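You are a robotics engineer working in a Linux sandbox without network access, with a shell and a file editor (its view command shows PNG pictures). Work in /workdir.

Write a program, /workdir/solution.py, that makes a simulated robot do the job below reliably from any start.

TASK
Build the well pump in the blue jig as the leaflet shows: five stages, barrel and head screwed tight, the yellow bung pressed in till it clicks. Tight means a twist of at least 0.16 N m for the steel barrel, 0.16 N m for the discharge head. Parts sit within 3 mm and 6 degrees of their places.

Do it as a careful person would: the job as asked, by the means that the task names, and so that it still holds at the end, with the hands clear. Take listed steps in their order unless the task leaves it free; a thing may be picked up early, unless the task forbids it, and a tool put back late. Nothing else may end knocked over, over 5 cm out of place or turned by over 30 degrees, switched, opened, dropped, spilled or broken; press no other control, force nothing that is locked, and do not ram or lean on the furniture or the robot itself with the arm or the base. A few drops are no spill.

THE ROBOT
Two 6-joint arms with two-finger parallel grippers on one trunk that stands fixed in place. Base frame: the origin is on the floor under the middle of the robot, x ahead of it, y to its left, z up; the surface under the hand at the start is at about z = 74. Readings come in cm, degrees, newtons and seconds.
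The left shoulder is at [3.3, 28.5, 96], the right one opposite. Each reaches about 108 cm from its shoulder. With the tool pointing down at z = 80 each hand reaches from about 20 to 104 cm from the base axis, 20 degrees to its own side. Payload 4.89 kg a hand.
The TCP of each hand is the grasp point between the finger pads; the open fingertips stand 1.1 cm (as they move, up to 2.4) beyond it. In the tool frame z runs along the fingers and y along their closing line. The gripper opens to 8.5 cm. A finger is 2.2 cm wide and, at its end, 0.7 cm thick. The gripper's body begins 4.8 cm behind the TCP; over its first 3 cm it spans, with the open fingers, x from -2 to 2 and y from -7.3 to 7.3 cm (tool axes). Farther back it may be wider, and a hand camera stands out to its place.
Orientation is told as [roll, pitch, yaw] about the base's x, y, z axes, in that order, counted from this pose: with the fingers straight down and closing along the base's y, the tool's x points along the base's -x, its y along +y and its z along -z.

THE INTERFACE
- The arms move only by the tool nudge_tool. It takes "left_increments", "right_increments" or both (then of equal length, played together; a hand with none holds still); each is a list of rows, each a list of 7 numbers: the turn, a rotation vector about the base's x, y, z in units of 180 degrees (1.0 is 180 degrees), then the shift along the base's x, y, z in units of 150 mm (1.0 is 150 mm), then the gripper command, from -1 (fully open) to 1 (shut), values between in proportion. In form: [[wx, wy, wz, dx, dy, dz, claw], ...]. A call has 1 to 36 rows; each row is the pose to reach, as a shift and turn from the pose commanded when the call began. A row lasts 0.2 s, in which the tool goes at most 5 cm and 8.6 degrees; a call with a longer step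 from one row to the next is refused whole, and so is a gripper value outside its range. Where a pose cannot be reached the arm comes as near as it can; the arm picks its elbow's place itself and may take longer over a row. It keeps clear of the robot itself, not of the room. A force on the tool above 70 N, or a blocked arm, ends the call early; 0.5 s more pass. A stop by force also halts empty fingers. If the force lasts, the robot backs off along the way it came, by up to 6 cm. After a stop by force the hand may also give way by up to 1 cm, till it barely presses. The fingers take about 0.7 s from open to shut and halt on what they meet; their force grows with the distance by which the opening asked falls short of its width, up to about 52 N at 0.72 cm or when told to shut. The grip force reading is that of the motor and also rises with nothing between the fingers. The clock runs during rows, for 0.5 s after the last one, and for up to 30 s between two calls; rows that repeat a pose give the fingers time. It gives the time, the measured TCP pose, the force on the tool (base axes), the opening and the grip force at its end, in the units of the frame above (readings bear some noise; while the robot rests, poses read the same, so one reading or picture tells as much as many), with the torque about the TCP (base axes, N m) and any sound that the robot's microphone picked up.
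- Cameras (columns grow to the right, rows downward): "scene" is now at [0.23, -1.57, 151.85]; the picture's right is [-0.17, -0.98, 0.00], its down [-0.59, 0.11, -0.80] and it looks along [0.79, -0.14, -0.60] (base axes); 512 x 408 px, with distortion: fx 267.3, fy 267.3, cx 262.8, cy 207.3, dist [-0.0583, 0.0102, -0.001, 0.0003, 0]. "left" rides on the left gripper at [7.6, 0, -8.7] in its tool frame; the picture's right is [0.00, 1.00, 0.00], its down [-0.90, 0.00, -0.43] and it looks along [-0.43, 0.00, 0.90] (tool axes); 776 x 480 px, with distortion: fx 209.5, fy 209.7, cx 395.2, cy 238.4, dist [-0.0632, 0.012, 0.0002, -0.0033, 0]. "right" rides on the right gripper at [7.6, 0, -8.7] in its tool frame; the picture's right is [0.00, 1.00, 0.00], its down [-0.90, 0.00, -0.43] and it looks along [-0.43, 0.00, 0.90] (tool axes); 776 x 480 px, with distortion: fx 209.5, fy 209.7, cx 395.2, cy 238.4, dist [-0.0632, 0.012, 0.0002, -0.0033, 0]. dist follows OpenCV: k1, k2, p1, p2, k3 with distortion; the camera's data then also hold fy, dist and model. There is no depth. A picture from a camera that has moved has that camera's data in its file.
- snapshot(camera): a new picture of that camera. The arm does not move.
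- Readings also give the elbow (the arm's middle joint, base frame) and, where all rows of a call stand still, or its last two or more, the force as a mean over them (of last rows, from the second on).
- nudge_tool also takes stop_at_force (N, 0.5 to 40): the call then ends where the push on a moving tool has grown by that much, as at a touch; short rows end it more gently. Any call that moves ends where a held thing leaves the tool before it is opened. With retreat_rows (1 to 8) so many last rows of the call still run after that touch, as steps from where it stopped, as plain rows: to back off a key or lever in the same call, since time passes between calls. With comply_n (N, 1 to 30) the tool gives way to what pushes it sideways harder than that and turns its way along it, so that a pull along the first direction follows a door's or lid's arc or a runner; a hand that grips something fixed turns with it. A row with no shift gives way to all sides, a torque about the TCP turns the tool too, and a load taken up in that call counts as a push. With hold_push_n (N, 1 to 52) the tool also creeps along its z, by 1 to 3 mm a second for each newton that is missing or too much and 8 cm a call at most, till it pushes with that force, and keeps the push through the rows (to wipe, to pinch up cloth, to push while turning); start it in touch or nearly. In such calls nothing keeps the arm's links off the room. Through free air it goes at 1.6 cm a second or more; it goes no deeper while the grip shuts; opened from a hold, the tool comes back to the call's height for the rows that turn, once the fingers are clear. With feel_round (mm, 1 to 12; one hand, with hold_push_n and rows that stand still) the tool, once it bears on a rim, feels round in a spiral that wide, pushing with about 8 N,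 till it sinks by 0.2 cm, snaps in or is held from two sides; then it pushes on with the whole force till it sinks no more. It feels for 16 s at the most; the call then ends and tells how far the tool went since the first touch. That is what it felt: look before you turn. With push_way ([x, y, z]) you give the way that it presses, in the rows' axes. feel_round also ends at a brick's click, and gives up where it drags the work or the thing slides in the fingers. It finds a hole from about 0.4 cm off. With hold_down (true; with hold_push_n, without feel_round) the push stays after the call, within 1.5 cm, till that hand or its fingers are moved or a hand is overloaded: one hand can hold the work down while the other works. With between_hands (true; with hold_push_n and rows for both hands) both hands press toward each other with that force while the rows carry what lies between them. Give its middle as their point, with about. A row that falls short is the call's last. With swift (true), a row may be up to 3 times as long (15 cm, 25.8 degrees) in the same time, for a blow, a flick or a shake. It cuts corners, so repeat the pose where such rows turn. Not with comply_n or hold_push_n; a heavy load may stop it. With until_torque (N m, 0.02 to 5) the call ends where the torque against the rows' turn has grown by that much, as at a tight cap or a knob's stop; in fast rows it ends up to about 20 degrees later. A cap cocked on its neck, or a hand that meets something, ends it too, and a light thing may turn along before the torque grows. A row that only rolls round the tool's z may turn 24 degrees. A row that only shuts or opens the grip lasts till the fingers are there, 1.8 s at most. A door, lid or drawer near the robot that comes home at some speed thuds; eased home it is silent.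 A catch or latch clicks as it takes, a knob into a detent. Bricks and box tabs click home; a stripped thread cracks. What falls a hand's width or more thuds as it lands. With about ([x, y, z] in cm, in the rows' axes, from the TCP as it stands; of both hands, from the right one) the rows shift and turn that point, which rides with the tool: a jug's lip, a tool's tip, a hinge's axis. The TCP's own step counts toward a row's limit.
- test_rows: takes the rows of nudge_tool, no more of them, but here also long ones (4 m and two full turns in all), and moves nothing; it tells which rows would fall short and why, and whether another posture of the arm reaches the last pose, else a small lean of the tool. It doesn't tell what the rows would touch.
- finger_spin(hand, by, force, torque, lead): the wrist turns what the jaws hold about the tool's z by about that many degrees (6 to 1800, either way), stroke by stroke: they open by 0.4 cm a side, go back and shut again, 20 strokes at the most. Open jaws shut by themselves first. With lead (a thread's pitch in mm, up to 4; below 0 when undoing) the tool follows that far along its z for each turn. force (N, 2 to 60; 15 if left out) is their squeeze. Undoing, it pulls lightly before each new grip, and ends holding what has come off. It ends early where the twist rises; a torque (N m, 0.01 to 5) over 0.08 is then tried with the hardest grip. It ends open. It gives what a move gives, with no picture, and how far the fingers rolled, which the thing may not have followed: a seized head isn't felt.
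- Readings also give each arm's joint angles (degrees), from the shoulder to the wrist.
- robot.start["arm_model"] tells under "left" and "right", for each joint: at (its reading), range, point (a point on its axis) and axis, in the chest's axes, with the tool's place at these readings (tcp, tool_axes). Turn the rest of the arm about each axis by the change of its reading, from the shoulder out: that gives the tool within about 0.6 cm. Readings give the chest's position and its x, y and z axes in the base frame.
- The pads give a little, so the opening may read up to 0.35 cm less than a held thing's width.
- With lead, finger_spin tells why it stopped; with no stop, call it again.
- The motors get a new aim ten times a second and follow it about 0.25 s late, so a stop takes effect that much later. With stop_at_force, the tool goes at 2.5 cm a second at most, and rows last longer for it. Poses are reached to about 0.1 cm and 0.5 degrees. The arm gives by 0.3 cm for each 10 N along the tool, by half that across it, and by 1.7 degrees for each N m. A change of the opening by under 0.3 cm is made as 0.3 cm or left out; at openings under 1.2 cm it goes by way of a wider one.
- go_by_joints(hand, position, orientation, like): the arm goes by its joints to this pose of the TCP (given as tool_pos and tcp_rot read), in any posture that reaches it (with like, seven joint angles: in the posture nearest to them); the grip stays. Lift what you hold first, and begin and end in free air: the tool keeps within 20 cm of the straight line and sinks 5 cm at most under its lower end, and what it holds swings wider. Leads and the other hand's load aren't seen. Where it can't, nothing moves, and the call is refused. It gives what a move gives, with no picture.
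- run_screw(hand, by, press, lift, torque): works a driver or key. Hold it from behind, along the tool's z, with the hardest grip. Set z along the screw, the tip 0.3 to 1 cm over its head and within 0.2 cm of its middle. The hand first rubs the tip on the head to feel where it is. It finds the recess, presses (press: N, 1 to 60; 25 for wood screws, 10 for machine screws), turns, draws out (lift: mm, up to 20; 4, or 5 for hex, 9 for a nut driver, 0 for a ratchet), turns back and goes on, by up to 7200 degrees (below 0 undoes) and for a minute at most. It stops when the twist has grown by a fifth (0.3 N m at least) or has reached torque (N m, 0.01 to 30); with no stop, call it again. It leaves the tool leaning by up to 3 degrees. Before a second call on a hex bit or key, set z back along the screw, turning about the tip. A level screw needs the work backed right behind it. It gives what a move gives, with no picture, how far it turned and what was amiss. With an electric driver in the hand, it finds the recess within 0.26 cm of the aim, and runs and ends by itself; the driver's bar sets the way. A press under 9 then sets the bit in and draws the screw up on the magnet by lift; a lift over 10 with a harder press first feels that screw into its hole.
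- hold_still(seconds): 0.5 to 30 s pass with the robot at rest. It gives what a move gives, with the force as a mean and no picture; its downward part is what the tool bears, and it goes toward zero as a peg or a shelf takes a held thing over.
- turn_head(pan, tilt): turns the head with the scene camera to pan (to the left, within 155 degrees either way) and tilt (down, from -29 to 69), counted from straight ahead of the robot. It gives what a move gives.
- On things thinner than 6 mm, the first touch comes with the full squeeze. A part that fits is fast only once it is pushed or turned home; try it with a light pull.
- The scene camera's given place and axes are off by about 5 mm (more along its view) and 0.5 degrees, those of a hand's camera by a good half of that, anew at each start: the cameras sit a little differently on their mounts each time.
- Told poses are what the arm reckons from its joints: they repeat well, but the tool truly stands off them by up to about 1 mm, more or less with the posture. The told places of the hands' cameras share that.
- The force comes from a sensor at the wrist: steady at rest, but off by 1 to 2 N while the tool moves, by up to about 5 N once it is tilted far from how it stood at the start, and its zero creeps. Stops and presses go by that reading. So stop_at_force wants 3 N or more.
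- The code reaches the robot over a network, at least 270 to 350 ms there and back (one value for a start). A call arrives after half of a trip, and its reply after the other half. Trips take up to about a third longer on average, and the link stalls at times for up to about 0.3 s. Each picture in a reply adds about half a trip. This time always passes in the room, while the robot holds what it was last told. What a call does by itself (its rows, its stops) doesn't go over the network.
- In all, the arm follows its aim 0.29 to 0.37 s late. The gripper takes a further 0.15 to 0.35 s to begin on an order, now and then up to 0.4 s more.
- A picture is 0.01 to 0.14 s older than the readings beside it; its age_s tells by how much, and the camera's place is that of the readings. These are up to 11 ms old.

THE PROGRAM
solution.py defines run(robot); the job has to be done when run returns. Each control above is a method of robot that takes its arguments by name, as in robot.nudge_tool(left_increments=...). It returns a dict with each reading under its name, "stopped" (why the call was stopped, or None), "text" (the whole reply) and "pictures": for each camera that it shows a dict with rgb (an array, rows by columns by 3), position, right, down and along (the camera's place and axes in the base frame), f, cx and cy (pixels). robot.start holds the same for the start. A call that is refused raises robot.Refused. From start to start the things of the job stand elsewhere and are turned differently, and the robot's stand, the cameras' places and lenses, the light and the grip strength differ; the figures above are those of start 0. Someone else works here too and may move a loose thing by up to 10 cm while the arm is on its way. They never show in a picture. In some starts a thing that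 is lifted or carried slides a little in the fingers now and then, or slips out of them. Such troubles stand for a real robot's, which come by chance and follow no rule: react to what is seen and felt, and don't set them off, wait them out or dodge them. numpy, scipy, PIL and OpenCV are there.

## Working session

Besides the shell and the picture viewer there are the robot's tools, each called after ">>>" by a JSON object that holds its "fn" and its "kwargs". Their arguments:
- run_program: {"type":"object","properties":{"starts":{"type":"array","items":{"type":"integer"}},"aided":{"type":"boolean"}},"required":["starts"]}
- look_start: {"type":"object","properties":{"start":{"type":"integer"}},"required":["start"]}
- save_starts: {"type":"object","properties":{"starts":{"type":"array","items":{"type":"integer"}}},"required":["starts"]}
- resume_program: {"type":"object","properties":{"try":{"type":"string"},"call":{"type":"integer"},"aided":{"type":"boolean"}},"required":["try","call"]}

Start 0 reads:
time: 0.0
left_tool_pos: [61.15, 17.18, 103.46]
left_tcp_rot: [0.0, 0.0, -0.1]
left_wrist_force: [0.0, 0.0, 0.0]
left_torque: [0.0, 0.0, 0.0]
left_finger_gap: 8.52
left_grasp_force: 0.1
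left_joint angles: [11.4, 14.9, 0.0, 89.0, 103.8, 90.0, 11.3]
left_elbow: [16.6, 39.09, 137.09]
right_tool_pos: [67.58, -42.75, 105.89]
right_tcp_rot: [0.0, 0.1, 0.0]
right_wrist_force: [0.0, 0.0, 0.0]
right_torque: [0.0, 0.0, 0.0]
right_finger_gap: 8.52
right_grasp_force: 0.0
right_joint angles: [-13.2, 15.8, 0.0, 84.2, 99.9, 90.0, -13.2]
right_elbow: [17.39, -44.01, 136.89]
chest position: [0.01, 0.01, 96.0]
chest axes: [[1.0, -0.0002, 0.0], [0.0002, 1.0, 0.0], [0.0, 0.0, 1.0]]
head pan, tilt: [-10.0, 37.1]
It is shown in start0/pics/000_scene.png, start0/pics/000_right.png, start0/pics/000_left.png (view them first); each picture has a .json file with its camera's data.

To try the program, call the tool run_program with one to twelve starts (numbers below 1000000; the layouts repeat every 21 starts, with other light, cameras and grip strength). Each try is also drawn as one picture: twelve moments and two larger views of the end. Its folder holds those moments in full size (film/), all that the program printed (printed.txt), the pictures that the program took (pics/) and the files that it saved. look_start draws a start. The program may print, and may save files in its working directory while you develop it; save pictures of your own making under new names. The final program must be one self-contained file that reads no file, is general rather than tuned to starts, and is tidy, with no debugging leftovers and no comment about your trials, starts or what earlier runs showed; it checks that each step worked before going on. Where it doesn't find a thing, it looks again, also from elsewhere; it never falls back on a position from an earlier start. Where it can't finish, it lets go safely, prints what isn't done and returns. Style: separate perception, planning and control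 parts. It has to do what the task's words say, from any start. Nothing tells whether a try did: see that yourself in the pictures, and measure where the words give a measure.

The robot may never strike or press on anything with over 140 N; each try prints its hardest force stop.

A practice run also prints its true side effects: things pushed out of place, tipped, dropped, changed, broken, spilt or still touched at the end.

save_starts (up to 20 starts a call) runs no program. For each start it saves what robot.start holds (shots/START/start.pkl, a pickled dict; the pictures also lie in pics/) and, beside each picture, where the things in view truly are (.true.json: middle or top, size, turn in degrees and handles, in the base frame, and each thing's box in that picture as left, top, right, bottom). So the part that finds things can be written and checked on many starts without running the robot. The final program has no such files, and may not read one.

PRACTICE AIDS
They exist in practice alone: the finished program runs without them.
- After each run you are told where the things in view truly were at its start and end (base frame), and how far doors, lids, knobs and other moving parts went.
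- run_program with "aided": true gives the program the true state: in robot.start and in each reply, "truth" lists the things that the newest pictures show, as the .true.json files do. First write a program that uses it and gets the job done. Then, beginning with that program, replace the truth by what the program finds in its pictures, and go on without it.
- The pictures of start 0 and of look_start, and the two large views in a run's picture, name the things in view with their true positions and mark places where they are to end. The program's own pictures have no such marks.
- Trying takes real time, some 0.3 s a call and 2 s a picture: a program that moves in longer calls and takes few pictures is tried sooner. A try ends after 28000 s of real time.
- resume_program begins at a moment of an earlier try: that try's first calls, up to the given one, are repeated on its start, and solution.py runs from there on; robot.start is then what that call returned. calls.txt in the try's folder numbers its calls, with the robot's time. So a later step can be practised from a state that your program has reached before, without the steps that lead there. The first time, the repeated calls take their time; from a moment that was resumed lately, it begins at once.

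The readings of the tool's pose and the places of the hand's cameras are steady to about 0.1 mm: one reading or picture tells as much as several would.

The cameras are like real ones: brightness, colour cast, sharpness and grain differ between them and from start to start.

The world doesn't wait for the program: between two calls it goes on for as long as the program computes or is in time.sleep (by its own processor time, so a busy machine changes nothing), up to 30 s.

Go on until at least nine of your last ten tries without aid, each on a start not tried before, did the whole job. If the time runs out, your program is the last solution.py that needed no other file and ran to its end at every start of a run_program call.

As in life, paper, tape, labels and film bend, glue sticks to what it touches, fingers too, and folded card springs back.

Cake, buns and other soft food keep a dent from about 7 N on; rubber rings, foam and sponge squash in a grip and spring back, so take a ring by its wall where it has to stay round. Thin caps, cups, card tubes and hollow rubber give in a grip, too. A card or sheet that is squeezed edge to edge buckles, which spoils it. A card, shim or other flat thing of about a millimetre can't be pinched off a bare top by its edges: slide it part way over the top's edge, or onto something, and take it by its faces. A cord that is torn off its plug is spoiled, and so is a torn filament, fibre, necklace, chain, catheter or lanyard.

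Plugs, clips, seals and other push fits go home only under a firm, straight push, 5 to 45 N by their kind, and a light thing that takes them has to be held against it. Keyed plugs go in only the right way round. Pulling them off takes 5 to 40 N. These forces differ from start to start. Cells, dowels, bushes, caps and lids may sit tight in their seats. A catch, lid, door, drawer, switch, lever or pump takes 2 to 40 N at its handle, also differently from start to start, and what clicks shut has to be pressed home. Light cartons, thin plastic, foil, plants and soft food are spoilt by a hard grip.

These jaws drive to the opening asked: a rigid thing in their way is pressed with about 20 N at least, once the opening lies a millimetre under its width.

```bash
cd /workdir; ls -laR . | head -50; cat start0/pics/*.json; nproc; free -g; python3 -c "import cv2, scipy, numpy; print(cv2.__version__, scipy.__version__, numpy.__version__)"
```

```text
.:
total 16
drwxr-xr-x  4 agent agent 4096 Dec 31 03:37 .
drwxr-xr-x 22 root  root  4096 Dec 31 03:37 ..
drwxr-xr-x  2 agent agent 4096 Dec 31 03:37 pics
drwxr-xr-x  3 agent agent 4096 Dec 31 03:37 start0

./pics:
total 8
drwxr-xr-x 2 agent agent 4096 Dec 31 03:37 .
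drwxr-xr-x 4 agent agent 4096 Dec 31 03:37 ..

./start0:
total 12
drwxr-xr-x 3 agent agent 4096 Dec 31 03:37 .
drwxr-xr-x 4 agent agent 4096 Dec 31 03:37 ..
drwxr-xr-x 2 agent agent 4096 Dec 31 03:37 pics

./start0/pics:
total 1328
drwxr-xr-x 2 agent agent   4096 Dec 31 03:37 .
drwxr-xr-x 3 agent agent   4096 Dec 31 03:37 ..
-rw-r--r-- 1 agent agent    271 Jan  1  1970 000_left.json
-rw-r--r-- 1 agent agent 556913 Jan  1  1970 000_left.png
-rw-r--r-- 1 agent agent    270 Jan  1  1970 000_right.json
-rw-r--r-- 1 agent agent 430830 Jan  1  1970 000_right.png
-rw-r--r-- 1 agent agent    273 Jan  1  1970 000_scene.json
-rw-r--r-- 1 agent agent 346540 Jan  1  1970 000_scene.png
{"position": [53.54, 17.24, 112.23], "right": [0.0015, 1.0, 0.0025], "down": [0.9034, -0.0025, 0.4287], "along": [0.4287, 0.0017, -0.9034], "f": 209.5, "cx": 395.2, "cy": 238.4, "fy": 209.7, "dist": [-0.0632, 0.012, 0.0002, -0.0033, 0], "model": "radial", "age_s": 0.042}{"position": [59.92, -42.82, 114.54], "right": [0.0003, 1.0, 0.0022], "down": [0.9038, -0.0011, 0.428], "along": [0.428, 0.0018, -0.9038], "f": 209.5, "cx": 395.2, "cy": 238.4, "fy": 209.7, "dist": [-0.0632, 0.012, 0.0002, -0.0033, 0], "model": "radial", "age_s": 0.033}{"position": [0.23, -1.57, 151.85], "right": [-0.1745, -0.9847, 0.0], "down": [-0.5937, 0.1052, -0.7978], "along": [0.7855, -0.1392, -0.603], "f": 267.3, "cx": 262.8, "cy": 207.3, "fy": 267.3, "dist": [-0.0583, 0.0102, -0.001, 0.0003, 0], "model": "radial", "age_s": 0.017}2
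               total        used        free      shared  buff/cache   available
Mem:               3           0           3           0           0           3
Swap:              0           0           0
4.12.0 1.16.1 2.3.5
```

View /workdir/start0/pics/000_scene.png

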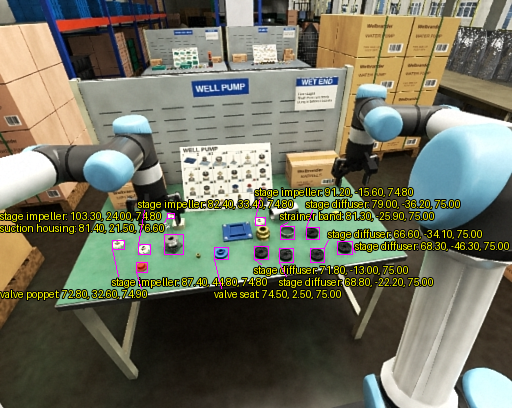

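View /workdir/start0/pics/000_right.png

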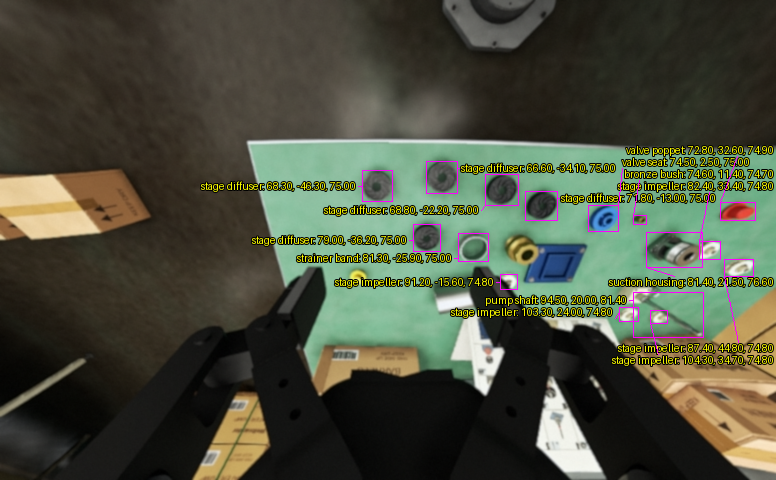

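View /workdir/start0/pics/000_left.png

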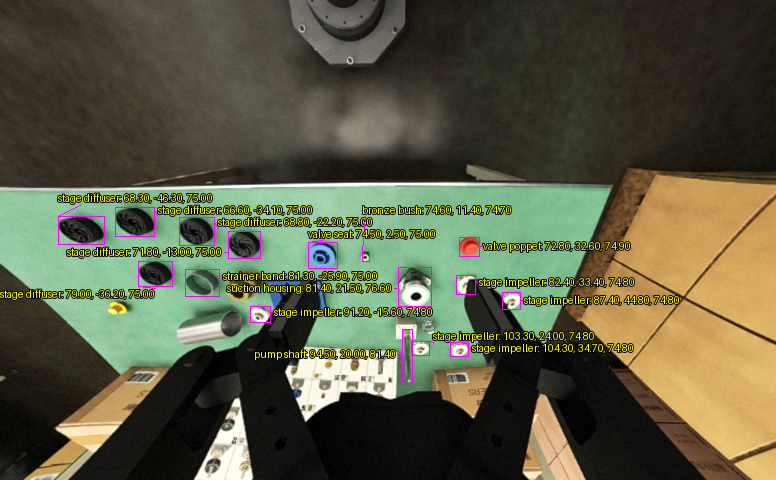

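>>> {"fn": "save_starts", "kwargs": {"starts": [0,1,2,3,4,5,6,7,8,9]}}

```text
shots/0: start.pkl, pics/000_scene.true.json, pics/000_right.true.json, pics/000_left.true.json
shots/1: start.pkl, pics/000_scene.true.json, pics/000_right.true.json, pics/000_left.true.json
shots/2: start.pkl, pics/000_scene.true.json, pics/000_right.true.json, pics/000_left.true.json
shots/3: start.pkl, pics/000_scene.true.json, pics/000_right.true.json, pics/000_left.true.json
shots/4: start.pkl, pics/000_scene.true.json, pics/000_right.true.json, pics/000_left.true.json
shots/5: start.pkl, pics/000_scene.true.json, pics/000_right.true.json, pics/000_left.true.json
shots/6: start.pkl, pics/000_scene.true.json, pics/000_right.true.json, pics/000_left.true.json
shots/7: start.pkl, pics/000_scene.true.json, pics/000_right.true.json, pics/000_left.true.json
shots/8: start.pkl, pics/000_scene.true.json, pics/000_right.true.json, pics/000_left.true.json
shots/9: start.pkl, pics/000_scene.true.json, pics/000_right.true.json, pics/000_left.true.json
```

>>> {"fn": "look_start", "kwargs": {"start": 1}}

```text
time: 0.0
left_tool_pos: [54.65, 12.46, 104.16]
left_tcp_rot: [0.0, 0.0, 0.0]
left_wrist_force: [0.0, 0.0, 0.0]
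left_torque: [0.0, 0.0, 0.0]
left_finger_gap: 8.53
left_grasp_force: 0.0
left_joint angles: [17.6, 9.9, 0.0, 94.2, 104.0, 90.0, 17.6]
left_elbow: [12.69, 39.09, 137.91]
right_tool_pos: [72.57, -33.82, 99.35]
right_tcp_rot: [0.0, 0.0, 0.0]
right_wrist_force: [0.0, 0.0, 0.0]
right_torque: [0.0, 0.0, 0.0]
right_finger_gap: 8.53
right_grasp_force: 0.1
right_joint angles: [-4.5, 25.1, 0.0, 81.0, 106.2, 90.0, -4.5]
right_elbow: [23.98, -42.69, 134.51]
chest position: [0.0, 0.02, 96.01]
chest axes: [[1.0, -0.0002, 0.0], [0.0002, 1.0, 0.0], [0.0, 0.0, 1.0]]
head pan, tilt: [2.0, 45.2]
pictures: runs/002_start1/pics/000_scene.png, runs/002_start1/pics/000_right.png, runs/002_start1/pics/000_left.png
```

```bash
cd /workdir; cat shots/0/pics/000_left.true.json; echo; cat shots/0/pics/000_scene.true.json; echo; cat shots/0/pics/000_right.true.json; python3 -c "
import pickle
d=pickle.load(open('shots/0/start.pkl','rb'))
for k,v in d.items():
    if k=='pictures':
        for c in v: print(c,{a:(b if a!='rgb' else b.shape) for a,b in v[c].items()})
    else: print(k,repr(v))
"
```

```text
{"time_s": 0.0, "things": [{"name": "suction housing", "centre": [81.4, 21.5, 76.6], "size": [6.0, 6.0, 5.2], "yaw": -124.0, "tilt": 0, "foot_top_z": [74.0, 79.2], "box": [398, 267, 431, 306]}, {"name": "strainer band", "centre": [81.3, -25.9, 75.0], "size": [6.0, 6.0, 2.0], "yaw": 156.0, "tilt": 0, "foot_top_z": [74.0, 76.0], "box": [185, 269, 219, 296]}, {"name": "pump shaft", "centre": [94.5, 20.0, 81.4], "size": [2.0, 2.0, 14.0], "yaw": -90.0, "tilt": 0, "foot_top_z": [74.4, 88.4], "box": [402, 329, 412, 383]}, {"name": "stage impeller", "centre": [103.3, 24.0, 74.8], "size": [4.4, 4.4, 1.6], "yaw": 178.0, "tilt": 0, "foot_top_z": [74.0, 75.6], "box": [411, 341, 429, 355]}, {"name": "stage diffuser",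 "centre": [71.8, -13.0, 75.0], "size": [5.5, 5.5, 2.0], "yaw": 26.0, "tilt": 0, "foot_top_z": [74.0, 75.9], "box": [228, 231, 260, 258]}, {"name": "stage impeller", "centre": [87.4, 44.8, 74.8], "size": [4.4, 4.4, 1.6], "yaw": -8.0, "tilt": 0, "foot_top_z": [74.0, 75.6], "box": [502, 292, 520, 309]}, {"name": "stage diffuser", "centre": [66.6, -34.1, 75.0], "size": [5.5, 5.5, 2.0], "yaw": -56.0, "tilt": 0, "foot_top_z": [74.0, 75.9], "box": [115, 207, 154, 236]}, {"name": "stage impeller", "centre": [82.4, 33.4, 74.8], "size": [4.4, 4.4, 1.6], "yaw": -172.0, "tilt": 0, "foot_top_z": [74.0, 75.6], "box": [456, 275, 475, 294]}, {"name": "stage diffuser", "centre": [68.3, -46.3, 75.0], "size": [5.5, 5.5, 2.0], "yaw": -163.0, "tilt": 0, "foot_top_z": [74.0, 75.9], "box": [58, 216, 104, 244]}, {"name": "stage impeller", "centre": [91.2, -15.6, 74.8], "size": [4.4, 4.4, 1.6], "yaw": 88.0, "tilt": 0, "foot_top_z": [74.0, 75.6], "box": [250, 306, 270, 322]}, {"name": "stage diffuser", "centre": [68.8, -22.2, 75.0], "size": [5.5, 5.5, 2.0], "yaw": -116.0, "tilt": 0, "foot_top_z": [74.0, 75.9], "box": [179, 217, 214, 245]}, {"name": "stage impeller", "centre": [104.3, 34.7, 74.8], "size": [4.4, 4.4, 1.6], "yaw": -39.0, "tilt": 0, "foot_top_z": [74.0, 75.6], "box": [450, 342, 468, 356]}, {"name": "stage diffuser", "centre": [79.0, -36.2, 75.0], "size": [5.5, 5.5, 2.0], "yaw": -157.0, "tilt": 0, "foot_top_z": [74.0, 75.9], "box": [138, 261, 172, 286]}, {"name": "bronze bush", "centre": [74.6, 11.4, 74.7], "size": [1.5, 1.5, 1.4], "yaw": 11.0, "tilt": 0, "foot_top_z": [74.0, 75.4], "box": [362, 251, 369, 261]}, {"name": "valve seat", "centre": [74.5, 2.5, 75.0], "size": [5.5, 5.5, 2.0], "yaw": -2.0, "tilt": 0, "foot_top_z": [74.0, 76.0], "box": [308, 242, 337, 268]}, {"name": "valve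 poppet", "centre": [72.8, 32.6, 74.9], "size": [4.0, 4.0, 1.9], "yaw": -143.0, "tilt": 0, "foot_top_z": [74.0, 75.9], "box": [459, 237, 479, 256]}]}
{"time_s": 0.0, "things": [{"name": "suction housing", "centre": [81.4, 21.5, 76.6], "size": [6.0, 6.0, 5.2], "yaw": -124.0, "tilt": 0, "foot_top_z": [74.0, 79.2], "box": [164, 234, 183, 254]}, {"name": "strainer band", "centre": [81.3, -25.9, 75.0], "size": [6.0, 6.0, 2.0], "yaw": 156.0, "tilt": 0, "foot_top_z": [74.0, 76.0], "box": [280, 226, 294, 239]}, {"name": "pump shaft", "centre": [94.5, 20.0, 81.4], "size": [2.0, 2.0, 14.0], "yaw": -90.0, "tilt": 0, "foot_top_z": [74.4, 88.4]}, {"name": "stage impeller", "centre": [103.3, 24.0, 74.8], "size": [4.4, 4.4, 1.6], "yaw": 178.0, "tilt": 0, "foot_top_z": [74.0, 75.6], "box": [167, 213, 174, 218]}, {"name": "stage diffuser", "centre": [71.8, -13.0, 75.0], "size": [5.5, 5.5, 2.0], "yaw": 26.0, "tilt": 0, "foot_top_z": [74.0, 75.9], "box": [254, 246, 268, 259]}, {"name": "stage impeller", "centre": [87.4, 44.8, 74.8], "size": [4.4, 4.4, 1.6], "yaw": -8.0, "tilt": 0, "foot_top_z": [74.0, 75.6], "box": [112, 240, 124, 249]}, {"name": "stage diffuser", "centre": [66.6, -34.1, 75.0], "size": [5.5, 5.5, 2.0], "yaw": -56.0, "tilt": 0, "foot_top_z": [74.0, 75.9], "box": [310, 248, 324, 262]}, {"name": "stage impeller", "centre": [82.4, 33.4, 74.8], "size": [4.4, 4.4, 1.6], "yaw": -172.0, "tilt": 0, "foot_top_z": [74.0, 75.6], "box": [138, 244, 150, 254]}, {"name": "stage diffuser", "centre": [68.3, -46.3, 75.0], "size": [5.5, 5.5, 2.0], "yaw": -163.0, "tilt": 0, "foot_top_z": [74.0, 75.9], "box": [337, 241, 352, 254]}, {"name": "stage impeller", "centre": [91.2, -15.6, 74.8], "size": [4.4, 4.4, 1.6], "yaw": 88.0, "tilt": 0, "foot_top_z": [74.0, 75.6], "box": [255, 217, 265, 225]},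 {"name": "stage diffuser", "centre": [68.8, -22.2, 75.0], "size": [5.5, 5.5, 2.0], "yaw": -116.0, "tilt": 0, "foot_top_z": [74.0, 75.9], "box": [279, 248, 293, 262]}, {"name": "stage impeller", "centre": [104.3, 34.7, 74.8], "size": [4.4, 4.4, 1.6], "yaw": -39.0, "tilt": 0, "foot_top_z": [74.0, 75.6]}, {"name": "stage diffuser", "centre": [79.0, -36.2, 75.0], "size": [5.5, 5.5, 2.0], "yaw": -157.0, "tilt": 0, "foot_top_z": [74.0, 75.9], "box": [306, 227, 319, 239]}, {"name": "bronze bush", "centre": [74.6, 11.4, 74.7], "size": [1.5, 1.5, 1.4], "yaw": 11.0, "tilt": 0, "foot_top_z": [74.0, 75.4]}, {"name": "valve seat", "centre": [74.5, 2.5, 75.0], "size": [5.5, 5.5, 2.0], "yaw": -2.0, "tilt": 0, "foot_top_z": [74.0, 76.0], "box": [214, 247, 228, 259]}, {"name": "valve poppet", "centre": [72.8, 32.6, 74.9], "size": [4.0, 4.0, 1.9], "yaw": -143.0, "tilt": 0, "foot_top_z": [74.0, 75.9], "box": [136, 262, 147, 272]}]}
{"time_s": 0.0, "things": [{"name": "suction housing", "centre": [81.4, 21.5, 76.6], "size": [6.0, 6.0, 5.2], "yaw": -124.0, "tilt": 0, "foot_top_z": [74.0, 79.2], "box": [646, 232, 702, 267]}, {"name": "strainer band", "centre": [81.3, -25.9, 75.0], "size": [6.0, 6.0, 2.0], "yaw": 156.0, "tilt": 0, "foot_top_z": [74.0, 76.0], "box": [458, 233, 488, 261]}, {"name": "pump shaft", "centre": [94.5, 20.0, 81.4], "size": [2.0, 2.0, 14.0], "yaw": -90.0, "tilt": 0, "foot_top_z": [74.4, 88.4], "box": [633, 292, 703, 337]}, {"name": "stage impeller", "centre": [103.3, 24.0, 74.8], "size": [4.4, 4.4, 1.6], "yaw": 178.0, "tilt": 0, "foot_top_z": [74.0, 75.6], "box": [619, 307, 638, 321]}, {"name": "stage diffuser", "centre": [71.8, -13.0, 75.0], "size": [5.5, 5.5, 2.0], "yaw": 26.0, "tilt": 0, "foot_top_z": [74.0, 75.9], "box": [525, 191, 557, 220]}, {"name": "stage impeller",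 "centre": [87.4, 44.8, 74.8], "size": [4.4, 4.4, 1.6], "yaw": -8.0, "tilt": 0, "foot_top_z": [74.0, 75.6], "box": [724, 259, 753, 276]}, {"name": "stage diffuser", "centre": [66.6, -34.1, 75.0], "size": [5.5, 5.5, 2.0], "yaw": -56.0, "tilt": 0, "foot_top_z": [74.0, 75.9], "box": [426, 161, 457, 193]}, {"name": "stage impeller", "centre": [82.4, 33.4, 74.8], "size": [4.4, 4.4, 1.6], "yaw": -172.0, "tilt": 0, "foot_top_z": [74.0, 75.6], "box": [699, 241, 720, 259]}, {"name": "stage diffuser", "centre": [68.3, -46.3, 75.0], "size": [5.5, 5.5, 2.0], "yaw": -163.0, "tilt": 0, "foot_top_z": [74.0, 75.9], "box": [362, 170, 392, 201]}, {"name": "stage impeller", "centre": [91.2, -15.6, 74.8], "size": [4.4, 4.4, 1.6], "yaw": 88.0, "tilt": 0, "foot_top_z": [74.0, 75.6], "box": [500, 274, 517, 289]}, {"name": "stage diffuser", "centre": [68.8, -22.2, 75.0], "size": [5.5, 5.5, 2.0], "yaw": -116.0, "tilt": 0, "foot_top_z": [74.0, 75.9], "box": [485, 174, 518, 205]}, {"name": "stage impeller", "centre": [104.3, 34.7, 74.8], "size": [4.4, 4.4, 1.6], "yaw": -39.0, "tilt": 0, "foot_top_z": [74.0, 75.6], "box": [650, 310, 667, 323]}, {"name": "stage diffuser", "centre": [79.0, -36.2, 75.0], "size": [5.5, 5.5, 2.0], "yaw": -157.0, "tilt": 0, "foot_top_z": [74.0, 75.9], "box": [413, 224, 440, 251]}, {"name": "bronze bush", "centre": [74.6, 11.4, 74.7], "size": [1.5, 1.5, 1.4], "yaw": 11.0, "tilt": 0, "foot_top_z": [74.0, 75.4], "box": [633, 215, 646, 224]}, {"name": "valve seat", "centre": [74.5, 2.5, 75.0], "size": [5.5, 5.5, 2.0], "yaw": -2.0, "tilt": 0, "foot_top_z": [74.0, 76.0], "box": [588, 205, 618, 231]}, {"name": "valve poppet", "centre": [72.8, 32.6, 74.9], "size": [4.0, 4.0, 1.9], "yaw": -143.0, "tilt": 0, "foot_top_z": [74.0, 75.9], "box": [720, 202, 755, 220]}]}stopped None
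text 'time: 0.0\nleft_tool_pos: [61.15, 17.18, 103.46]\nleft_tcp_rot: [0.0, 0.0, -0.1]\nleft_wrist_force: [0.0, 0.0, 0.0]\nleft_torque: [0.0, 0.0, 0.0]\nleft_finger_gap: 8.52\nleft_grasp_force: 0.1\nleft_joint angles: [11.4, 14.9, 0.0, 89.0, 103.8, 90.0, 11.3]\nleft_elbow: [16.6, 39.09, 137.09]\nright_tool_pos: [67.58, -42.75, 105.89]\nright_tcp_rot: [0.0, 0.1, 0.0]\nright_wrist_force: [0.0, 0.0, 0.0]\nright_torque: [0.0, 0.0, 0.0]\nright_finger_gap: 8.52\nright_grasp_force: 0.0\nright_joint angles: [-13.2, 15.8, 0.0, 84.2, 99.9, 90.0, -13.2]\nright_elbow: [17.39, -44.01, 136.89]\nchest position: [0.01, 0.01, 96.0]\nchest axes: [[1.0, -0.0002, 0.0], [0.0002, 1.0, 0.0], [0.0, 0.0, 1.0]]\nhead pan, tilt: [-10.0, 37.1]'
time 0.0
left_tool_pos [61.15, 17.18, 103.46]
left_tcp_rot [0.0, 0.0, -0.1]
left_wrist_force [0.0, 0.0, 0.0]
left_torque [0.0, 0.0, 0.0]
left_finger_gap 8.52
left_grasp_force 0.1
left_joint angles [11.4, 14.9, 0.0, 89.0, 103.8, 90.0, 11.3]
left_elbow [16.6, 39.09, 137.09]
right_tool_pos [67.58, -42.75, 105.89]
right_tcp_rot [0.0, 0.1, 0.0]
right_wrist_force [0.0, 0.0, 0.0]
right_torque [0.0, 0.0, 0.0]
right_finger_gap 8.52
right_grasp_force 0.0
right_joint angles [-13.2, 15.8, 0.0, 84.2, 99.9, 90.0, -13.2]
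right_elbow [17.39, -44.01, 136.89]
chest position [0.01, 0.01, 96.0]
chest axes [[1.0, -0.0002, 0.0], [0.0002, 1.0, 0.0], [0.0, 0.0, 1.0]]
head pan, tilt [-10.0, 37.1]
scene {'position': array([  0.23,  -1.57, 151.85]), 'right': array([-0.1745, -0.9847,  0.    ]), 'down': array([-0.5937,  0.1052, -0.7978]), 'along': array([ 0.7855, -0.1392, -0.603 ]), 'f': 267.3, 'cx': 262.8, 'cy': 207.3, 'fy': 267.3, 'dist': array([-0.0583,  0.0102, -0.001 ,  0.0003,  0.    ]), 'model': 'radial', 'age_s': 0.017, 'rgb': (408, 512, 3)}
right {'position': array([ 59.92, -42.82, 114.54]), 'right': array([3.0e-04, 1.0e+00, 2.2e-03]), 'down': array([ 0.9038, -0.0011,  0.428 ]), 'along': array([ 0.428 ,  0.0018, -0.9038]), 'f': 209.5, 'cx': 395.2, 'cy': 238.4, 'fy': 209.7, 'dist': array([-0.0632,  0.012 ,  0.0002, -0.0033,  0.    ]), 'model': 'radial', 'age_s': 0.033, 'rgb': (480, 776, 3)}
left {'position': array([ 53.54,  17.24, 112.23]), 'right': array([0.0015, 1.    , 0.0025]), 'down': array([ 0.9034, -0.0025,  0.4287]), 'along': array([ 0.4287,  0.0017, -0.9034]), 'f': 209.5, 'cx': 395.2, 'cy': 238.4, 'fy': 209.7, 'dist': array([-0.0632,  0.012 ,  0.0002, -0.0033,  0.    ]), 'model': 'radial', 'age_s': 0.042, 'rgb': (480, 776, 3)}
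arm_model {'left': {'at': [11.41, 14.91, 0.0, 88.96, 103.82, 90.02, 11.32], 'range': [[-170.0, 170.0], [-95.0, 112.0], [0.0, 0.0], [2.0, 164.0], [-66.0, 273.0], [-170.0, 170.0], [-175.0, 175.0]], 'point': [[6.0, 42.0, 0.0], [3.27, 28.47, 0.0], [3.27, 28.47, 0.0], [16.58, 39.15, 41.07], [53.88, 31.62, 31.68], [51.37, 19.17, 31.68], [61.17, 17.2, 21.67]], 'axis': [[0.0, 0.0, -1.0], [0.1979, 0.9802, 0.0], [0.0, 0.0, 0.0], [0.1979, 0.9802, 0.0], [-0.1979, -0.9802, 0.0], [0.9802, -0.1979, -0.0008], [0.0007, -0.0005, 1.0]], 'slides': [False, False, False, False, False, False, False], 'tcp': [61.16, 17.2, 7.46], 'tool_axes': [[-1.0, 0.0017, 0.0007], [0.0017, 1.0, 0.0005], [-0.0007, 0.0005, -1.0]]}, 'right': {'at': [-13.25, 15.75, 0.0, 84.23, 99.9, 90.03, -13.24], 'range': [[-170.0, 170.0], [-95.0, 112.0], [0.0, 0.0], [2.0, 164.0], [-66.0, 273.0], [-170.0, 170.0], [-175.0, 175.0]], 'point': [[6.0, -42.0, 0.0], [9.16, -28.57, 0.0], [9.16, -28.57, 0.0], [17.39, -43.96, 40.9], [54.97, -52.81, 34.11], [57.88, -40.45, 34.11], [67.6, -42.74, 24.1]], 'axis': [[0.0, 0.0, 1.0], [0.2292, 0.9734, 0.0], [0.0, 0.0, 0.0], [0.2292, 0.9734, 0.0], [-0.2292, -0.9734, 0.0], [-0.9734, 0.2292, 0.0014], [-0.0015, -0.0002, -1.0]], 'slides': [False, False, False, False, False, False, False], 'tcp': [67.58, -42.75, 9.89], 'tool_axes': [[-1.0, 0.0002, 0.0015], [0.0002, 1.0, -0.0002], [-0.0015, -0.0002, -1.0]]}}
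```

View /workdir/runs/002_start1/pics/000_scene.png

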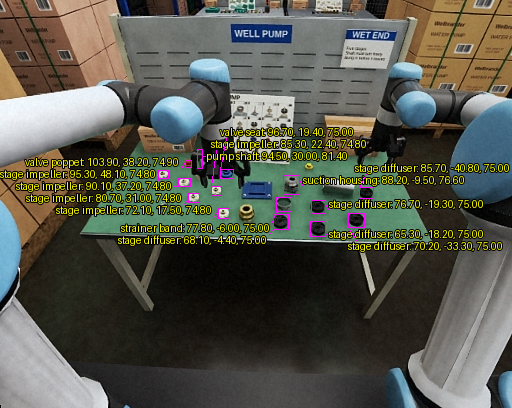

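```bash
cd /workdir; mkdir -p tmp; python3 -c "
import cv2
a=cv2.imread('shots/0/pics/000_scene.png')
c=a[70:300,80:420]
cv2.imwrite('tmp/a.png',cv2.resize(c,None,fx=4,fy=4,interpolation=cv2.INTER_CUBIC))
"; for i in 0 1 2 3 4 5 6 7 8 9; do python3 - <<E
import json
s={}
for c in ['left','right','scene']:
    for t in json.load(open('shots/$i/pics/000_%s.true.json'%c))['things']:
        s[(t['name'],tuple(t['centre']))]=t
print($i,len(s),sorted([(k[0].split()[-1],k[1][:2]) for k in s]))
E
done
```

```text
0 16 [('band', (81.3, -25.9)), ('bush', (74.6, 11.4)), ('diffuser', (66.6, -34.1)), ('diffuser', (68.3, -46.3)), ('diffuser', (68.8, -22.2)), ('diffuser', (71.8, -13.0)), ('diffuser', (79.0, -36.2)), ('housing', (81.4, 21.5)), ('impeller', (82.4, 33.4)), ('impeller', (87.4, 44.8)), ('impeller', (91.2, -15.6)), ('impeller', (103.3, 24.0)), ('impeller', (104.3, 34.7)), ('poppet', (72.8, 32.6)), ('seat', (74.5, 2.5)), ('shaft', (94.5, 20.0))]
1 16 [('band', (77.8, -6.0)), ('bush', (65.3, 24.4)), ('diffuser', (65.3, -18.2)), ('diffuser', (68.1, -4.4)), ('diffuser', (70.2, -33.3)), ('diffuser', (76.7, -19.3)), ('diffuser', (85.7, -40.8)), ('housing', (88.2, -9.5)), ('impeller', (72.1, 17.5)), ('impeller', (80.7, 31.0)), ('impeller', (85.3, 22.4)), ('impeller', (90.1, 37.2)), ('impeller', (95.3, 48.1)), ('poppet', (103.9, 38.2)), ('seat', (96.7, 19.4)), ('shaft', (94.5, 30.0))]
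2 16 [('band', (75.3, 3.6)), ('bush', (97.9, 45.7)), ('diffuser', (72.4, -39.7)), ('diffuser', (77.7, -21.3)), ('diffuser', (86.7, -26.0)), ('diffuser', (89.8, -34.7)), ('diffuser', (99.6, -25.6)), ('housing', (88.6, 15.7)), ('impeller', (72.5, -3.9)), ('impeller', (72.5, 31.5)), ('impeller', (77.0, 12.4)), ('impeller', (83.9, 48.1)), ('impeller', (94.8, 40.2)), ('poppet', (67.9, 21.4)), ('seat', (83.9, 30.6)), ('shaft', (94.5, 25.0))]
3 16 [('band', (97.6, -11.5)), ('bush', (73.7, 2.8)), ('diffuser', (66.6, -37.3)), ('diffuser', (67.3, 3.5)), ('diffuser', (68.0, -24.3)), ('diffuser', (84.0, -27.4)), ('diffuser', (87.6, -37.0)), ('housing', (78.8, 18.3)), ('impeller', (65.2, -10.2)), ('impeller', (68.6, 37.1)), ('impeller', (75.8, 28.5)), ('impeller', (78.1, 9.1)), ('impeller', (89.8, 19.8)), ('poppet', (88.6, 12.6)), ('seat', (96.3, 12.4)), ('shaft', (94.5, 25.0))]
4 16 [('band', (66.9, 8.9)), ('bush', (77.5, 18.9)), ('diffuser', (65.9, -41.5)), ('diffuser', (66.8, -7.9)), ('diffuser', (72.5, -16.8)), ('diffuser', (85.9, -24.7)), ('diffuser', (98.2, -39.8)), ('housing', (95.9, 4.3)), ('impeller', (67.9, 28.5)), ('impeller', (73.7, 44.8)), ('impeller', (81.0, 33.8)), ('impeller', (81.7, -12.3)), ('impeller', (85.1, 48.0)), ('poppet', (95.0, 15.9)), ('seat', (85.0, 21.9)), ('shaft', (94.5, 30.0))]
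5 16 [('band', (68.1, -9.2)), ('bush', (69.6, 37.4)), ('diffuser', (66.1, 2.4)), ('diffuser', (83.4, -13.2)), ('diffuser', (92.4, -31.3)), ('diffuser', (96.0, -2.9)), ('diffuser', (105.2, -25.3)), ('housing', (96.2, 37.0)), ('impeller', (66.6, 30.0)), ('impeller', (74.6, -0.3)), ('impeller', (76.2, 10.1)), ('impeller', (85.3, 33.5)), ('impeller', (104.4, 29.9)), ('poppet', (65.4, 44.6)), ('seat', (87.6, 17.7)), ('shaft', (94.5, 25.0))]
6 16 [('band', (78.1, -26.9)), ('bush', (79.9, 1.6)), ('diffuser', (67.3, -22.5)), ('diffuser', (71.3, -40.3)), ('diffuser', (89.9, -29.8)), ('diffuser', (94.9, -47.9)), ('diffuser', (100.7, -30.4)), ('housing', (90.1, 1.5)), ('impeller', (70.8, 9.8)), ('impeller', (75.4, 25.5)), ('impeller', (84.2, 36.3)), ('impeller', (85.1, 24.3)), ('impeller', (97.7, 33.5)), ('poppet', (78.4, 7.3)), ('seat', (95.5, -19.5)), ('shaft', (94.5, 15.0))]
7 16 [('band', (76.5, -17.6)), ('bush', (66.2, 41.1)), ('diffuser', (73.4, -36.6)), ('diffuser', (73.4, -0.3)), ('diffuser', (77.8, -27.8)), ('diffuser', (97.0, -4.7)), ('diffuser', (98.6, -22.7)), ('housing', (85.1, -12.2)), ('impeller', (72.5, 33.8)), ('impeller', (80.7, 18.5)), ('impeller', (81.1, 29.6)), ('impeller', (88.7, 36.4)), ('impeller', (111.2, 26.7)), ('poppet', (93.8, 42.7)), ('seat', (66.8, 10.5)), ('shaft', (94.5, 25.0))]
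8 16 [('band', (101.6, -36.3)), ('bush', (89.8, 35.8)), ('diffuser', (67.4, -31.1)), ('diffuser', (68.3, -10.5)), ('diffuser', (78.9, -30.0)), ('diffuser', (92.1, -31.4)), ('diffuser', (94.2, -9.7)), ('housing', (76.1, 17.6)), ('impeller', (64.8, 24.7)), ('impeller', (65.8, 44.8)), ('impeller', (66.4, 16.2)), ('impeller', (76.2, 25.4)), ('impeller', (91.7, 52.1)), ('poppet', (78.7, 43.9)), ('seat', (99.2, 16.1)), ('shaft', (94.5, 30.0))]
9 16 [('band', (70.7, 9.7)), ('bush', (74.9, 28.0)), ('diffuser', (68.8, -24.8)), ('diffuser', (74.7, -8.9)), ('diffuser', (77.1, -24.2)), ('diffuser', (83.9, -36.2)), ('diffuser', (88.1, -53.0)), ('housing', (96.1, 13.2)), ('impeller', (70.2, 17.1)), ('impeller', (78.3, 47.4)), ('impeller', (83.5, 12.7)), ('impeller', (86.4, 39.4)), ('impeller', (99.0, -0.1)), ('poppet', (84.4, 30.9)), ('seat', (97.5, -16.7)), ('shaft', (94.5, 25.0))]
```

View /workdir/tmp/a.png

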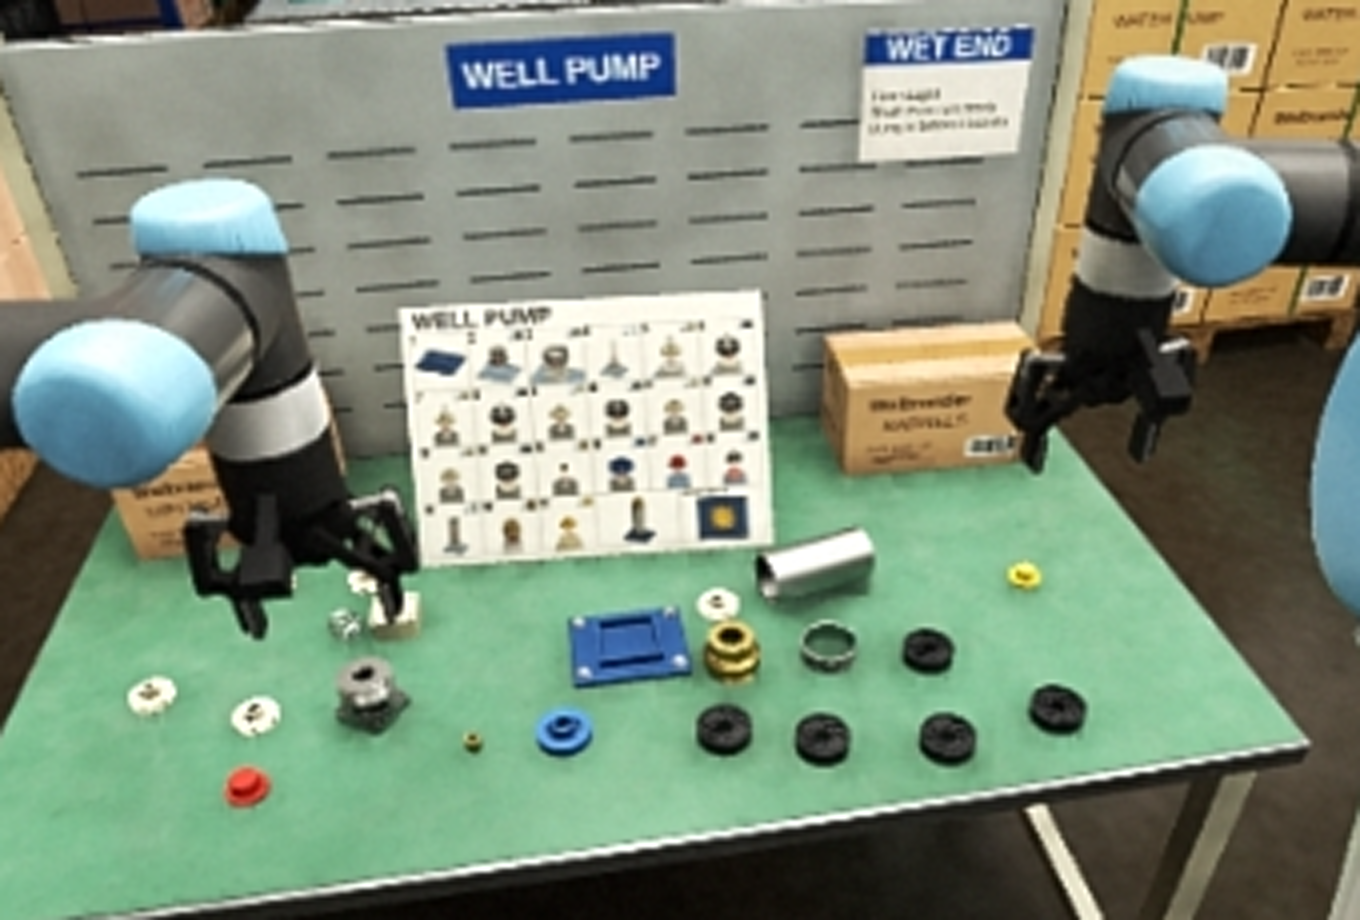

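```bash
cd /workdir; cat > geo.py <<'E'
import numpy as np, cv2, json, pickle
from scipy.spatial.transform import Rotation as Rot
def K(c): return np.array([[c['f'],0,c['cx']],[0,c['fy'],c['cy']],[0,0,1.]])
def Rc(c):
    M=np.array([c['right'],c['down'],c['along']],float).T
    u,_,v=np.linalg.svd(M); return u@v
def rays(c,px):
    px=np.asarray(px,float).reshape(-1,1,2)
    n=cv2.undistortPointsIter(px,K(c),np.asarray(c['dist'],float),None,None,(3,50,1e-9)).reshape(-1,2)
    return np.c_[n,np.ones(len(n))]@Rc(c).T
def onz(c,px,z):
    d=rays(c,px); p=np.asarray(c['position'],float)
    return p+d*((z-p[2])/d[:,2])[:,None]
def proj(c,P):
    q=(np.asarray(P,float).reshape(-1,3)-np.asarray(c['position']))@Rc(c)
    x,y=q[:,0]/q[:,2],q[:,1]/q[:,2]; k1,k2,p1,p2,k3=c['dist']; r=x*x+y*y
    g=1+k1*r+k2*r*r+k3*r**3
    return np.c_[c['f']*(x*g+2*p1*x*y+p2*(r+2*x*x))+c['cx'],c['fy']*(y*g+p1*(r+2*y*y)+2*p2*x*y)+c['cy']]
def load(path):
    c=json.load(open(path.replace('.png','.json'))); c['rgb']=cv2.imread(path)[:,:,::-1].copy(); return c
def tri(obs):
    A=np.zeros((3,3));b=np.zeros(3)
    for c,px in obs:
        d=rays(c,[px])[0]; d/=np.linalg.norm(d); M=np.eye(3)-np.outer(d,d); A+=M; b+=M@np.asarray(c['position'])
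    return np.linalg.solve(A,b)
E
python3 -c "
from geo import *
c=load('shots/0/pics/000_scene.png')
print(onz(c,[[185.5,212],[273,206],[237,232],[284,212],[336,214],[166,226],[90+28,70+140],[80+845/4,70+475/4],[80+1030/4,70+460/4],[80+780/4,70+418/4],[80+1310/4,70+745/4],[80+1050/4,70+425/4]],74))
print(onz(c,[[180,147],[270,142.5]],100))
"
```

```text
[[104.38990391  17.21267662  74.        ]
 [101.81635736 -24.60844466  74.        ]
 [ 86.20641178  -5.51547513  74.        ]
 [ 96.27752413 -28.75722508  74.        ]
 [ 90.50334675 -52.46080928  74.        ]
 [ 95.54557454  25.32826631  74.        ]
 [111.69547658  49.95942171  74.        ]
 [115.12774048 -37.30953037  74.        ]
 [114.38965259 -63.19521895  74.        ]
 [131.32929776 -31.95197323  74.        ]
 [ 60.08839083 -70.15408353  74.        ]
 [122.76124204 -69.7705792   74.        ]]
[[120.12756728  16.19498024 100.        ]
 [117.4980202  -25.82657373 100.        ]]
```

```bash
cd /workdir; cat > dev.py <<'E'
import numpy as np, cv2, json, pickle, math
from scipy.spatial.transform import Rotation as Rot
R0=np.diag([-1.,1,-1])
def rpy(r,p,y): return Rot.from_euler('xyz',[r,p,y],degrees=True).as_matrix()@R0
class Dev:
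    def __init__(s,robot):
        s.r=robot; s.last=robot.start; s.claw={'left':-1,'right':-1}
    def pose(s,h): return np.array(s.last[h+'_tool_pos']), rpy(*s.last[h+'_tcp_rot'])
    def show(s,h,tag=''):
        L=s.last
        print(tag,'t',L['time'],'pos',L[h+'_tool_pos'],'rot',L[h+'_tcp_rot'],'F',L[h+'_wrist_force'],'T',L[h+'_torque'],'gap',L[h+'_finger_gap'],'gf',L[h+'_grasp_force'],'stop',L['stopped'], 'snd',L.get('sound'))
    def rows(s,h,p,R,step=4.,ang=8.,claw=None,hold=0):
        p0,Rs=s.pose(h)
        if p is None: p=p0
        if R is None: R=Rs
        if claw is not None: s.claw[h]=claw
        d=np.asarray(p,float)-p0; w=Rot.from_matrix(R@Rs.T).as_rotvec(degrees=True)
        n=max(1,int(math.ceil(max(np.linalg.norm(d)/step,np.linalg.norm(w)/ang))))
        out=[[*(w*i/n/180),*(d*i/n/15),s.claw[h]] for i in range(1,n+1)]
        return [[float(x) for x in r] for r in out+[out[-1]]*hold]
    def move(s,h,p=None,R=None,step=4.,ang=8.,claw=None,hold=0,**kw):
        rows=s.rows(h,p,R,step,ang,claw,hold)
        while len(rows)>36:
            s.last=s.r.nudge_tool(**{h+'_increments':rows[:36]},**kw)
            if s.last['stopped']: return s.last
            rows=s.rows(h,p,R,step,ang,claw,hold)
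        s.last=s.r.nudge_tool(**{h+'_increments':rows},**kw)
        return s.last
    def grip(s,h,gap):
        s.claw[h]=float(np.clip(1-2*gap/8.5,-1,1))
        s.last=s.r.nudge_tool(**{h+'_increments':[[0,0,0,0,0,0,s.claw[h]]]})
        return s.last
    def snap(s,h):
        r=s.r.snapshot(camera=h); return r['pictures'][h]
E
cat > solution.py <<'E'
import sys; sys.path.insert(0,'/workdir')
from dev import *
def run(robot):
    d=Dev(robot)
    r=d.move('left',[55,40,104],rpy(0,0,0)); print(r['text']); print(r.keys(), r['pictures'].keys())
    r=d.move('right',[80,-5,100],rpy(0,-30,0)); print(r['text'])
    r=robot.snapshot(camera='right'); print(r['text'], r.keys())
    r=robot.snapshot(camera='scene')
    for y in (-18,-4,10):
        d.move('right',[98,y,97],rpy(0,-10,0)); d.show('right'); d.snap('right')
E
```

```text
(no output)
```

>>> {"fn": "run_program", "kwargs": {"starts": [0]}}

```text
start 0: the program ran to its end; ended at 12 s after 10 calls; force stops 0; side effects: none; picture: runs/003_start0/film.png
truly, at the start (base frame, cm): suction housing middle [81.4, 21.5, 76.6], turned -124.0 degrees; strainer band middle [81.3, -25.9, 75.0], turned 156.0 degrees; pump shaft middle [94.5, 20.0, 81.4], turned -90.0 degrees; stage impeller middle [103.3, 24.0, 74.8], turned 178.0 degrees; stage diffuser middle [71.8, -13.0, 75.0], turned 26.0 degrees; stage impeller middle [87.4, 44.8, 74.8], turned -8.0 degrees; stage diffuser middle [66.6, -34.1, 75.0], turned -56.0 degrees; stage impeller middle [82.4, 33.4, 74.8], turned -172.0 degrees; stage diffuser middle [68.3, -46.3, 75.0], turned -163.0 degrees; stage impeller middle [91.2, -15.6, 74.8], turned 88.0 degrees; stage diffuser middle [68.8, -22.2, 75.0], turned -116.0 degrees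; stage impeller middle [104.3, 34.7, 74.8], turned -39.0 degrees; stage diffuser middle [79.0, -36.2, 75.0], turned -157.0 degrees; bronze bush middle [74.6, 11.4, 74.7], turned 11.0 degrees; valve seat middle [74.5, 2.5, 75.0], turned -2.0 degrees; valve poppet middle [72.8, 32.6, 74.9], turned -143.0 degrees
truly, at the end (base frame, cm): suction housing middle [81.4, 21.5, 76.6], turned -124.0 degrees; strainer band middle [81.3, -25.9, 75.0], turned 156.0 degrees; pump shaft middle [94.5, 20.0, 81.4], turned -90.0 degrees; stage impeller middle [103.3, 24.0, 74.8], turned 178.0 degrees; stage diffuser middle [71.8, -13.0, 75.0], turned 26.0 degrees; stage impeller middle [87.4, 44.8, 74.8], turned -8.0 degrees; stage diffuser middle [66.6, -34.1, 75.0], turned -56.0 degrees; stage impeller middle [82.4, 33.4, 74.8], turned -172.0 degrees; stage diffuser middle [68.3, -46.3, 75.0], turned -163.0 degrees; stage impeller middle [91.2, -15.6, 74.8], turned 88.0 degrees; stage diffuser middle [68.8, -22.2, 75.0], turned -116.0 degrees; stage impeller middle [104.3, 34.7, 74.8], turned -39.0 degrees; stage diffuser middle [79.0, -36.2, 75.0], turned -157.0 degrees; bronze bush middle [74.6, 11.4, 74.7], turned 11.0 degrees; valve seat middle [74.5, 2.5, 75.0], turned -2.0 degrees; valve poppet middle [72.8, 32.6, 74.9], turned -143.0 degrees
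time: 2.0
left_tool_pos: [55.0, 40.03, 104.03]
left_tcp_rot: [-0.2, 0.0, -0.1]
left_wrist_force: [0.8, -1.0, -0.4]
left_torque: [0.13, 0.1, 0.01]
left_finger_gap: 8.52
left_grasp_force: 0.1
left_joint angles: [-13.6, -0.9, 0.0, 106.1, 105.1, 89.8, -13.8]
left_elbow: [5.51, 41.21, 138.51]
right_tool_pos: [67.58, -42.72, 105.9]
right_tcp_rot: [0.0, 0.1, 0.0]
right_wrist_force: [-0.4, -0.2, -0.1]
right_torque: [0.03, -0.05, 0.01]
right_finger_gap: 8.52
right_grasp_force: 0.1
right_joint angles: [-13.3, 15.7, 0.0, 84.2, 99.9, 90.0, -13.2]
right_elbow: [17.39, -44.01, 136.89]
left joints allow a turn about the tool's z of: [160.0, -180.0]
chest position: [0.01, 0.02, 96.0]
chest axes: [[1.0, 0.0001, 0.0], [-0.0001, 1.0, -0.0001], [0.0, 0.0001, 1.0]]
head pan, tilt: [-10.0, 37.1]
dict_keys(['stopped', 'text', 'time', 'left_tool_pos', 'left_tcp_rot', 'left_wrist_force', 'left_torque', 'left_finger_gap', 'left_grasp_force', 'left_joint angles', 'left_elbow', 'right_tool_pos', 'right_tcp_rot', 'right_wrist_force', 'right_torque', 'right_finger_gap', 'right_grasp_force', 'right_joint angles', 'right_elbow', "left joints allow a turn about the tool's z of", 'chest position', 'chest axes', 'head pan, tilt', 'pictures']) dict_keys([])
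time: 5.2
left_tool_pos: [55.02, 40.02, 104.03]
left_tcp_rot: [0.0, 0.0, -0.1]
left_wrist_force: [0.6, 0.1, -0.3]
left_torque: [-0.01, 0.07, 0.01]
left_finger_gap: 8.52
left_grasp_force: 0.1
left_joint angles: [-13.5, -0.8, 0.0, 106.0, 105.1, 90.0, -13.6]
left_elbow: [5.6, 41.22, 138.51]
right_tool_pos: [79.96, -4.97, 100.03]
right_tcp_rot: [0.0, -29.8, -0.1]
right_wrist_force: [-1.0, 1.0, -1.6]
right_torque: [-0.08, -0.24, -0.1]
right_finger_gap: 8.52
right_grasp_force: 0.0
right_joint angles: [20.2, 36.7, 0.0, 73.9, 138.8, 99.9, 17.8]
right_elbow: [29.61, -32.61, 130.1]
right joints allow a turn about the tool's z of: [150.0, -190.0]
chest position: [0.01, 0.02, 96.0]
chest axes: [[1.0, 0.0001, 0.0], [-0.0001, 1.0, -0.0001], [0.0, 0.0001, 1.0]]
head pan, tilt: [-10.0, 37.1]
taken dict_keys(['stopped', 'text', 'taken', 'pictures'])
 t 8.4 pos [96.64, -17.22, 97.18] rot [0.0, -11.8, -0.1] F [-1.4, 0.5, -0.6] T [-0.06, -0.19, -0.03] gap 8.52 gf 0.2 stop None snd None
 t 10.0 pos [96.6, -16.65, 97.11] rot [0.1, -11.9, -0.1] F [-0.9, 0.4, -0.7] T [-0.03, -0.15, -0.01] gap 8.52 gf 0.1 stop None snd None
 t 11.6 pos [96.43, -15.75, 96.99] rot [0.1, -12.1, 0.0] F [-0.9, 0.2, -0.8] T [0.01, -0.15, -0.02] gap 8.52 gf 0.1 stop None snd None
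```

```bash
cd /workdir; ls runs/003_start0 runs/003_start0/*/; cat runs/003_start0/calls.txt
```

```text
runs/003_start0:
calls.txt
film
film.png
pics
printed.txt
solution.py

runs/003_start0/film/:
00_0s.png
01_0s.png
02_5s.png
03_5s.png
04_5s.png
05_6s.png
06_6s.png
07_12s.png
08_12s.png
09_12s.png
10_12s.png
11_12s.png

runs/003_start0/pics/:
000_left.json
000_left.png
000_right.json
000_right.png
000_scene.json
000_scene.png
004_right.json
004_right.png
005_scene.json
005_scene.png
007_right.json
007_right.png
009_right.json
009_right.png
012_right.json
012_right.png
1 2.0 s nudge_tool
2 5.2 s nudge_tool
3 5.5 s snapshot
4 5.9 s snapshot
5 8.4 s nudge_tool
6 8.7 s snapshot
7 10.0 s nudge_tool
8 10.3 s snapshot
9 11.6 s nudge_tool
10 11.9 s snapshot
```

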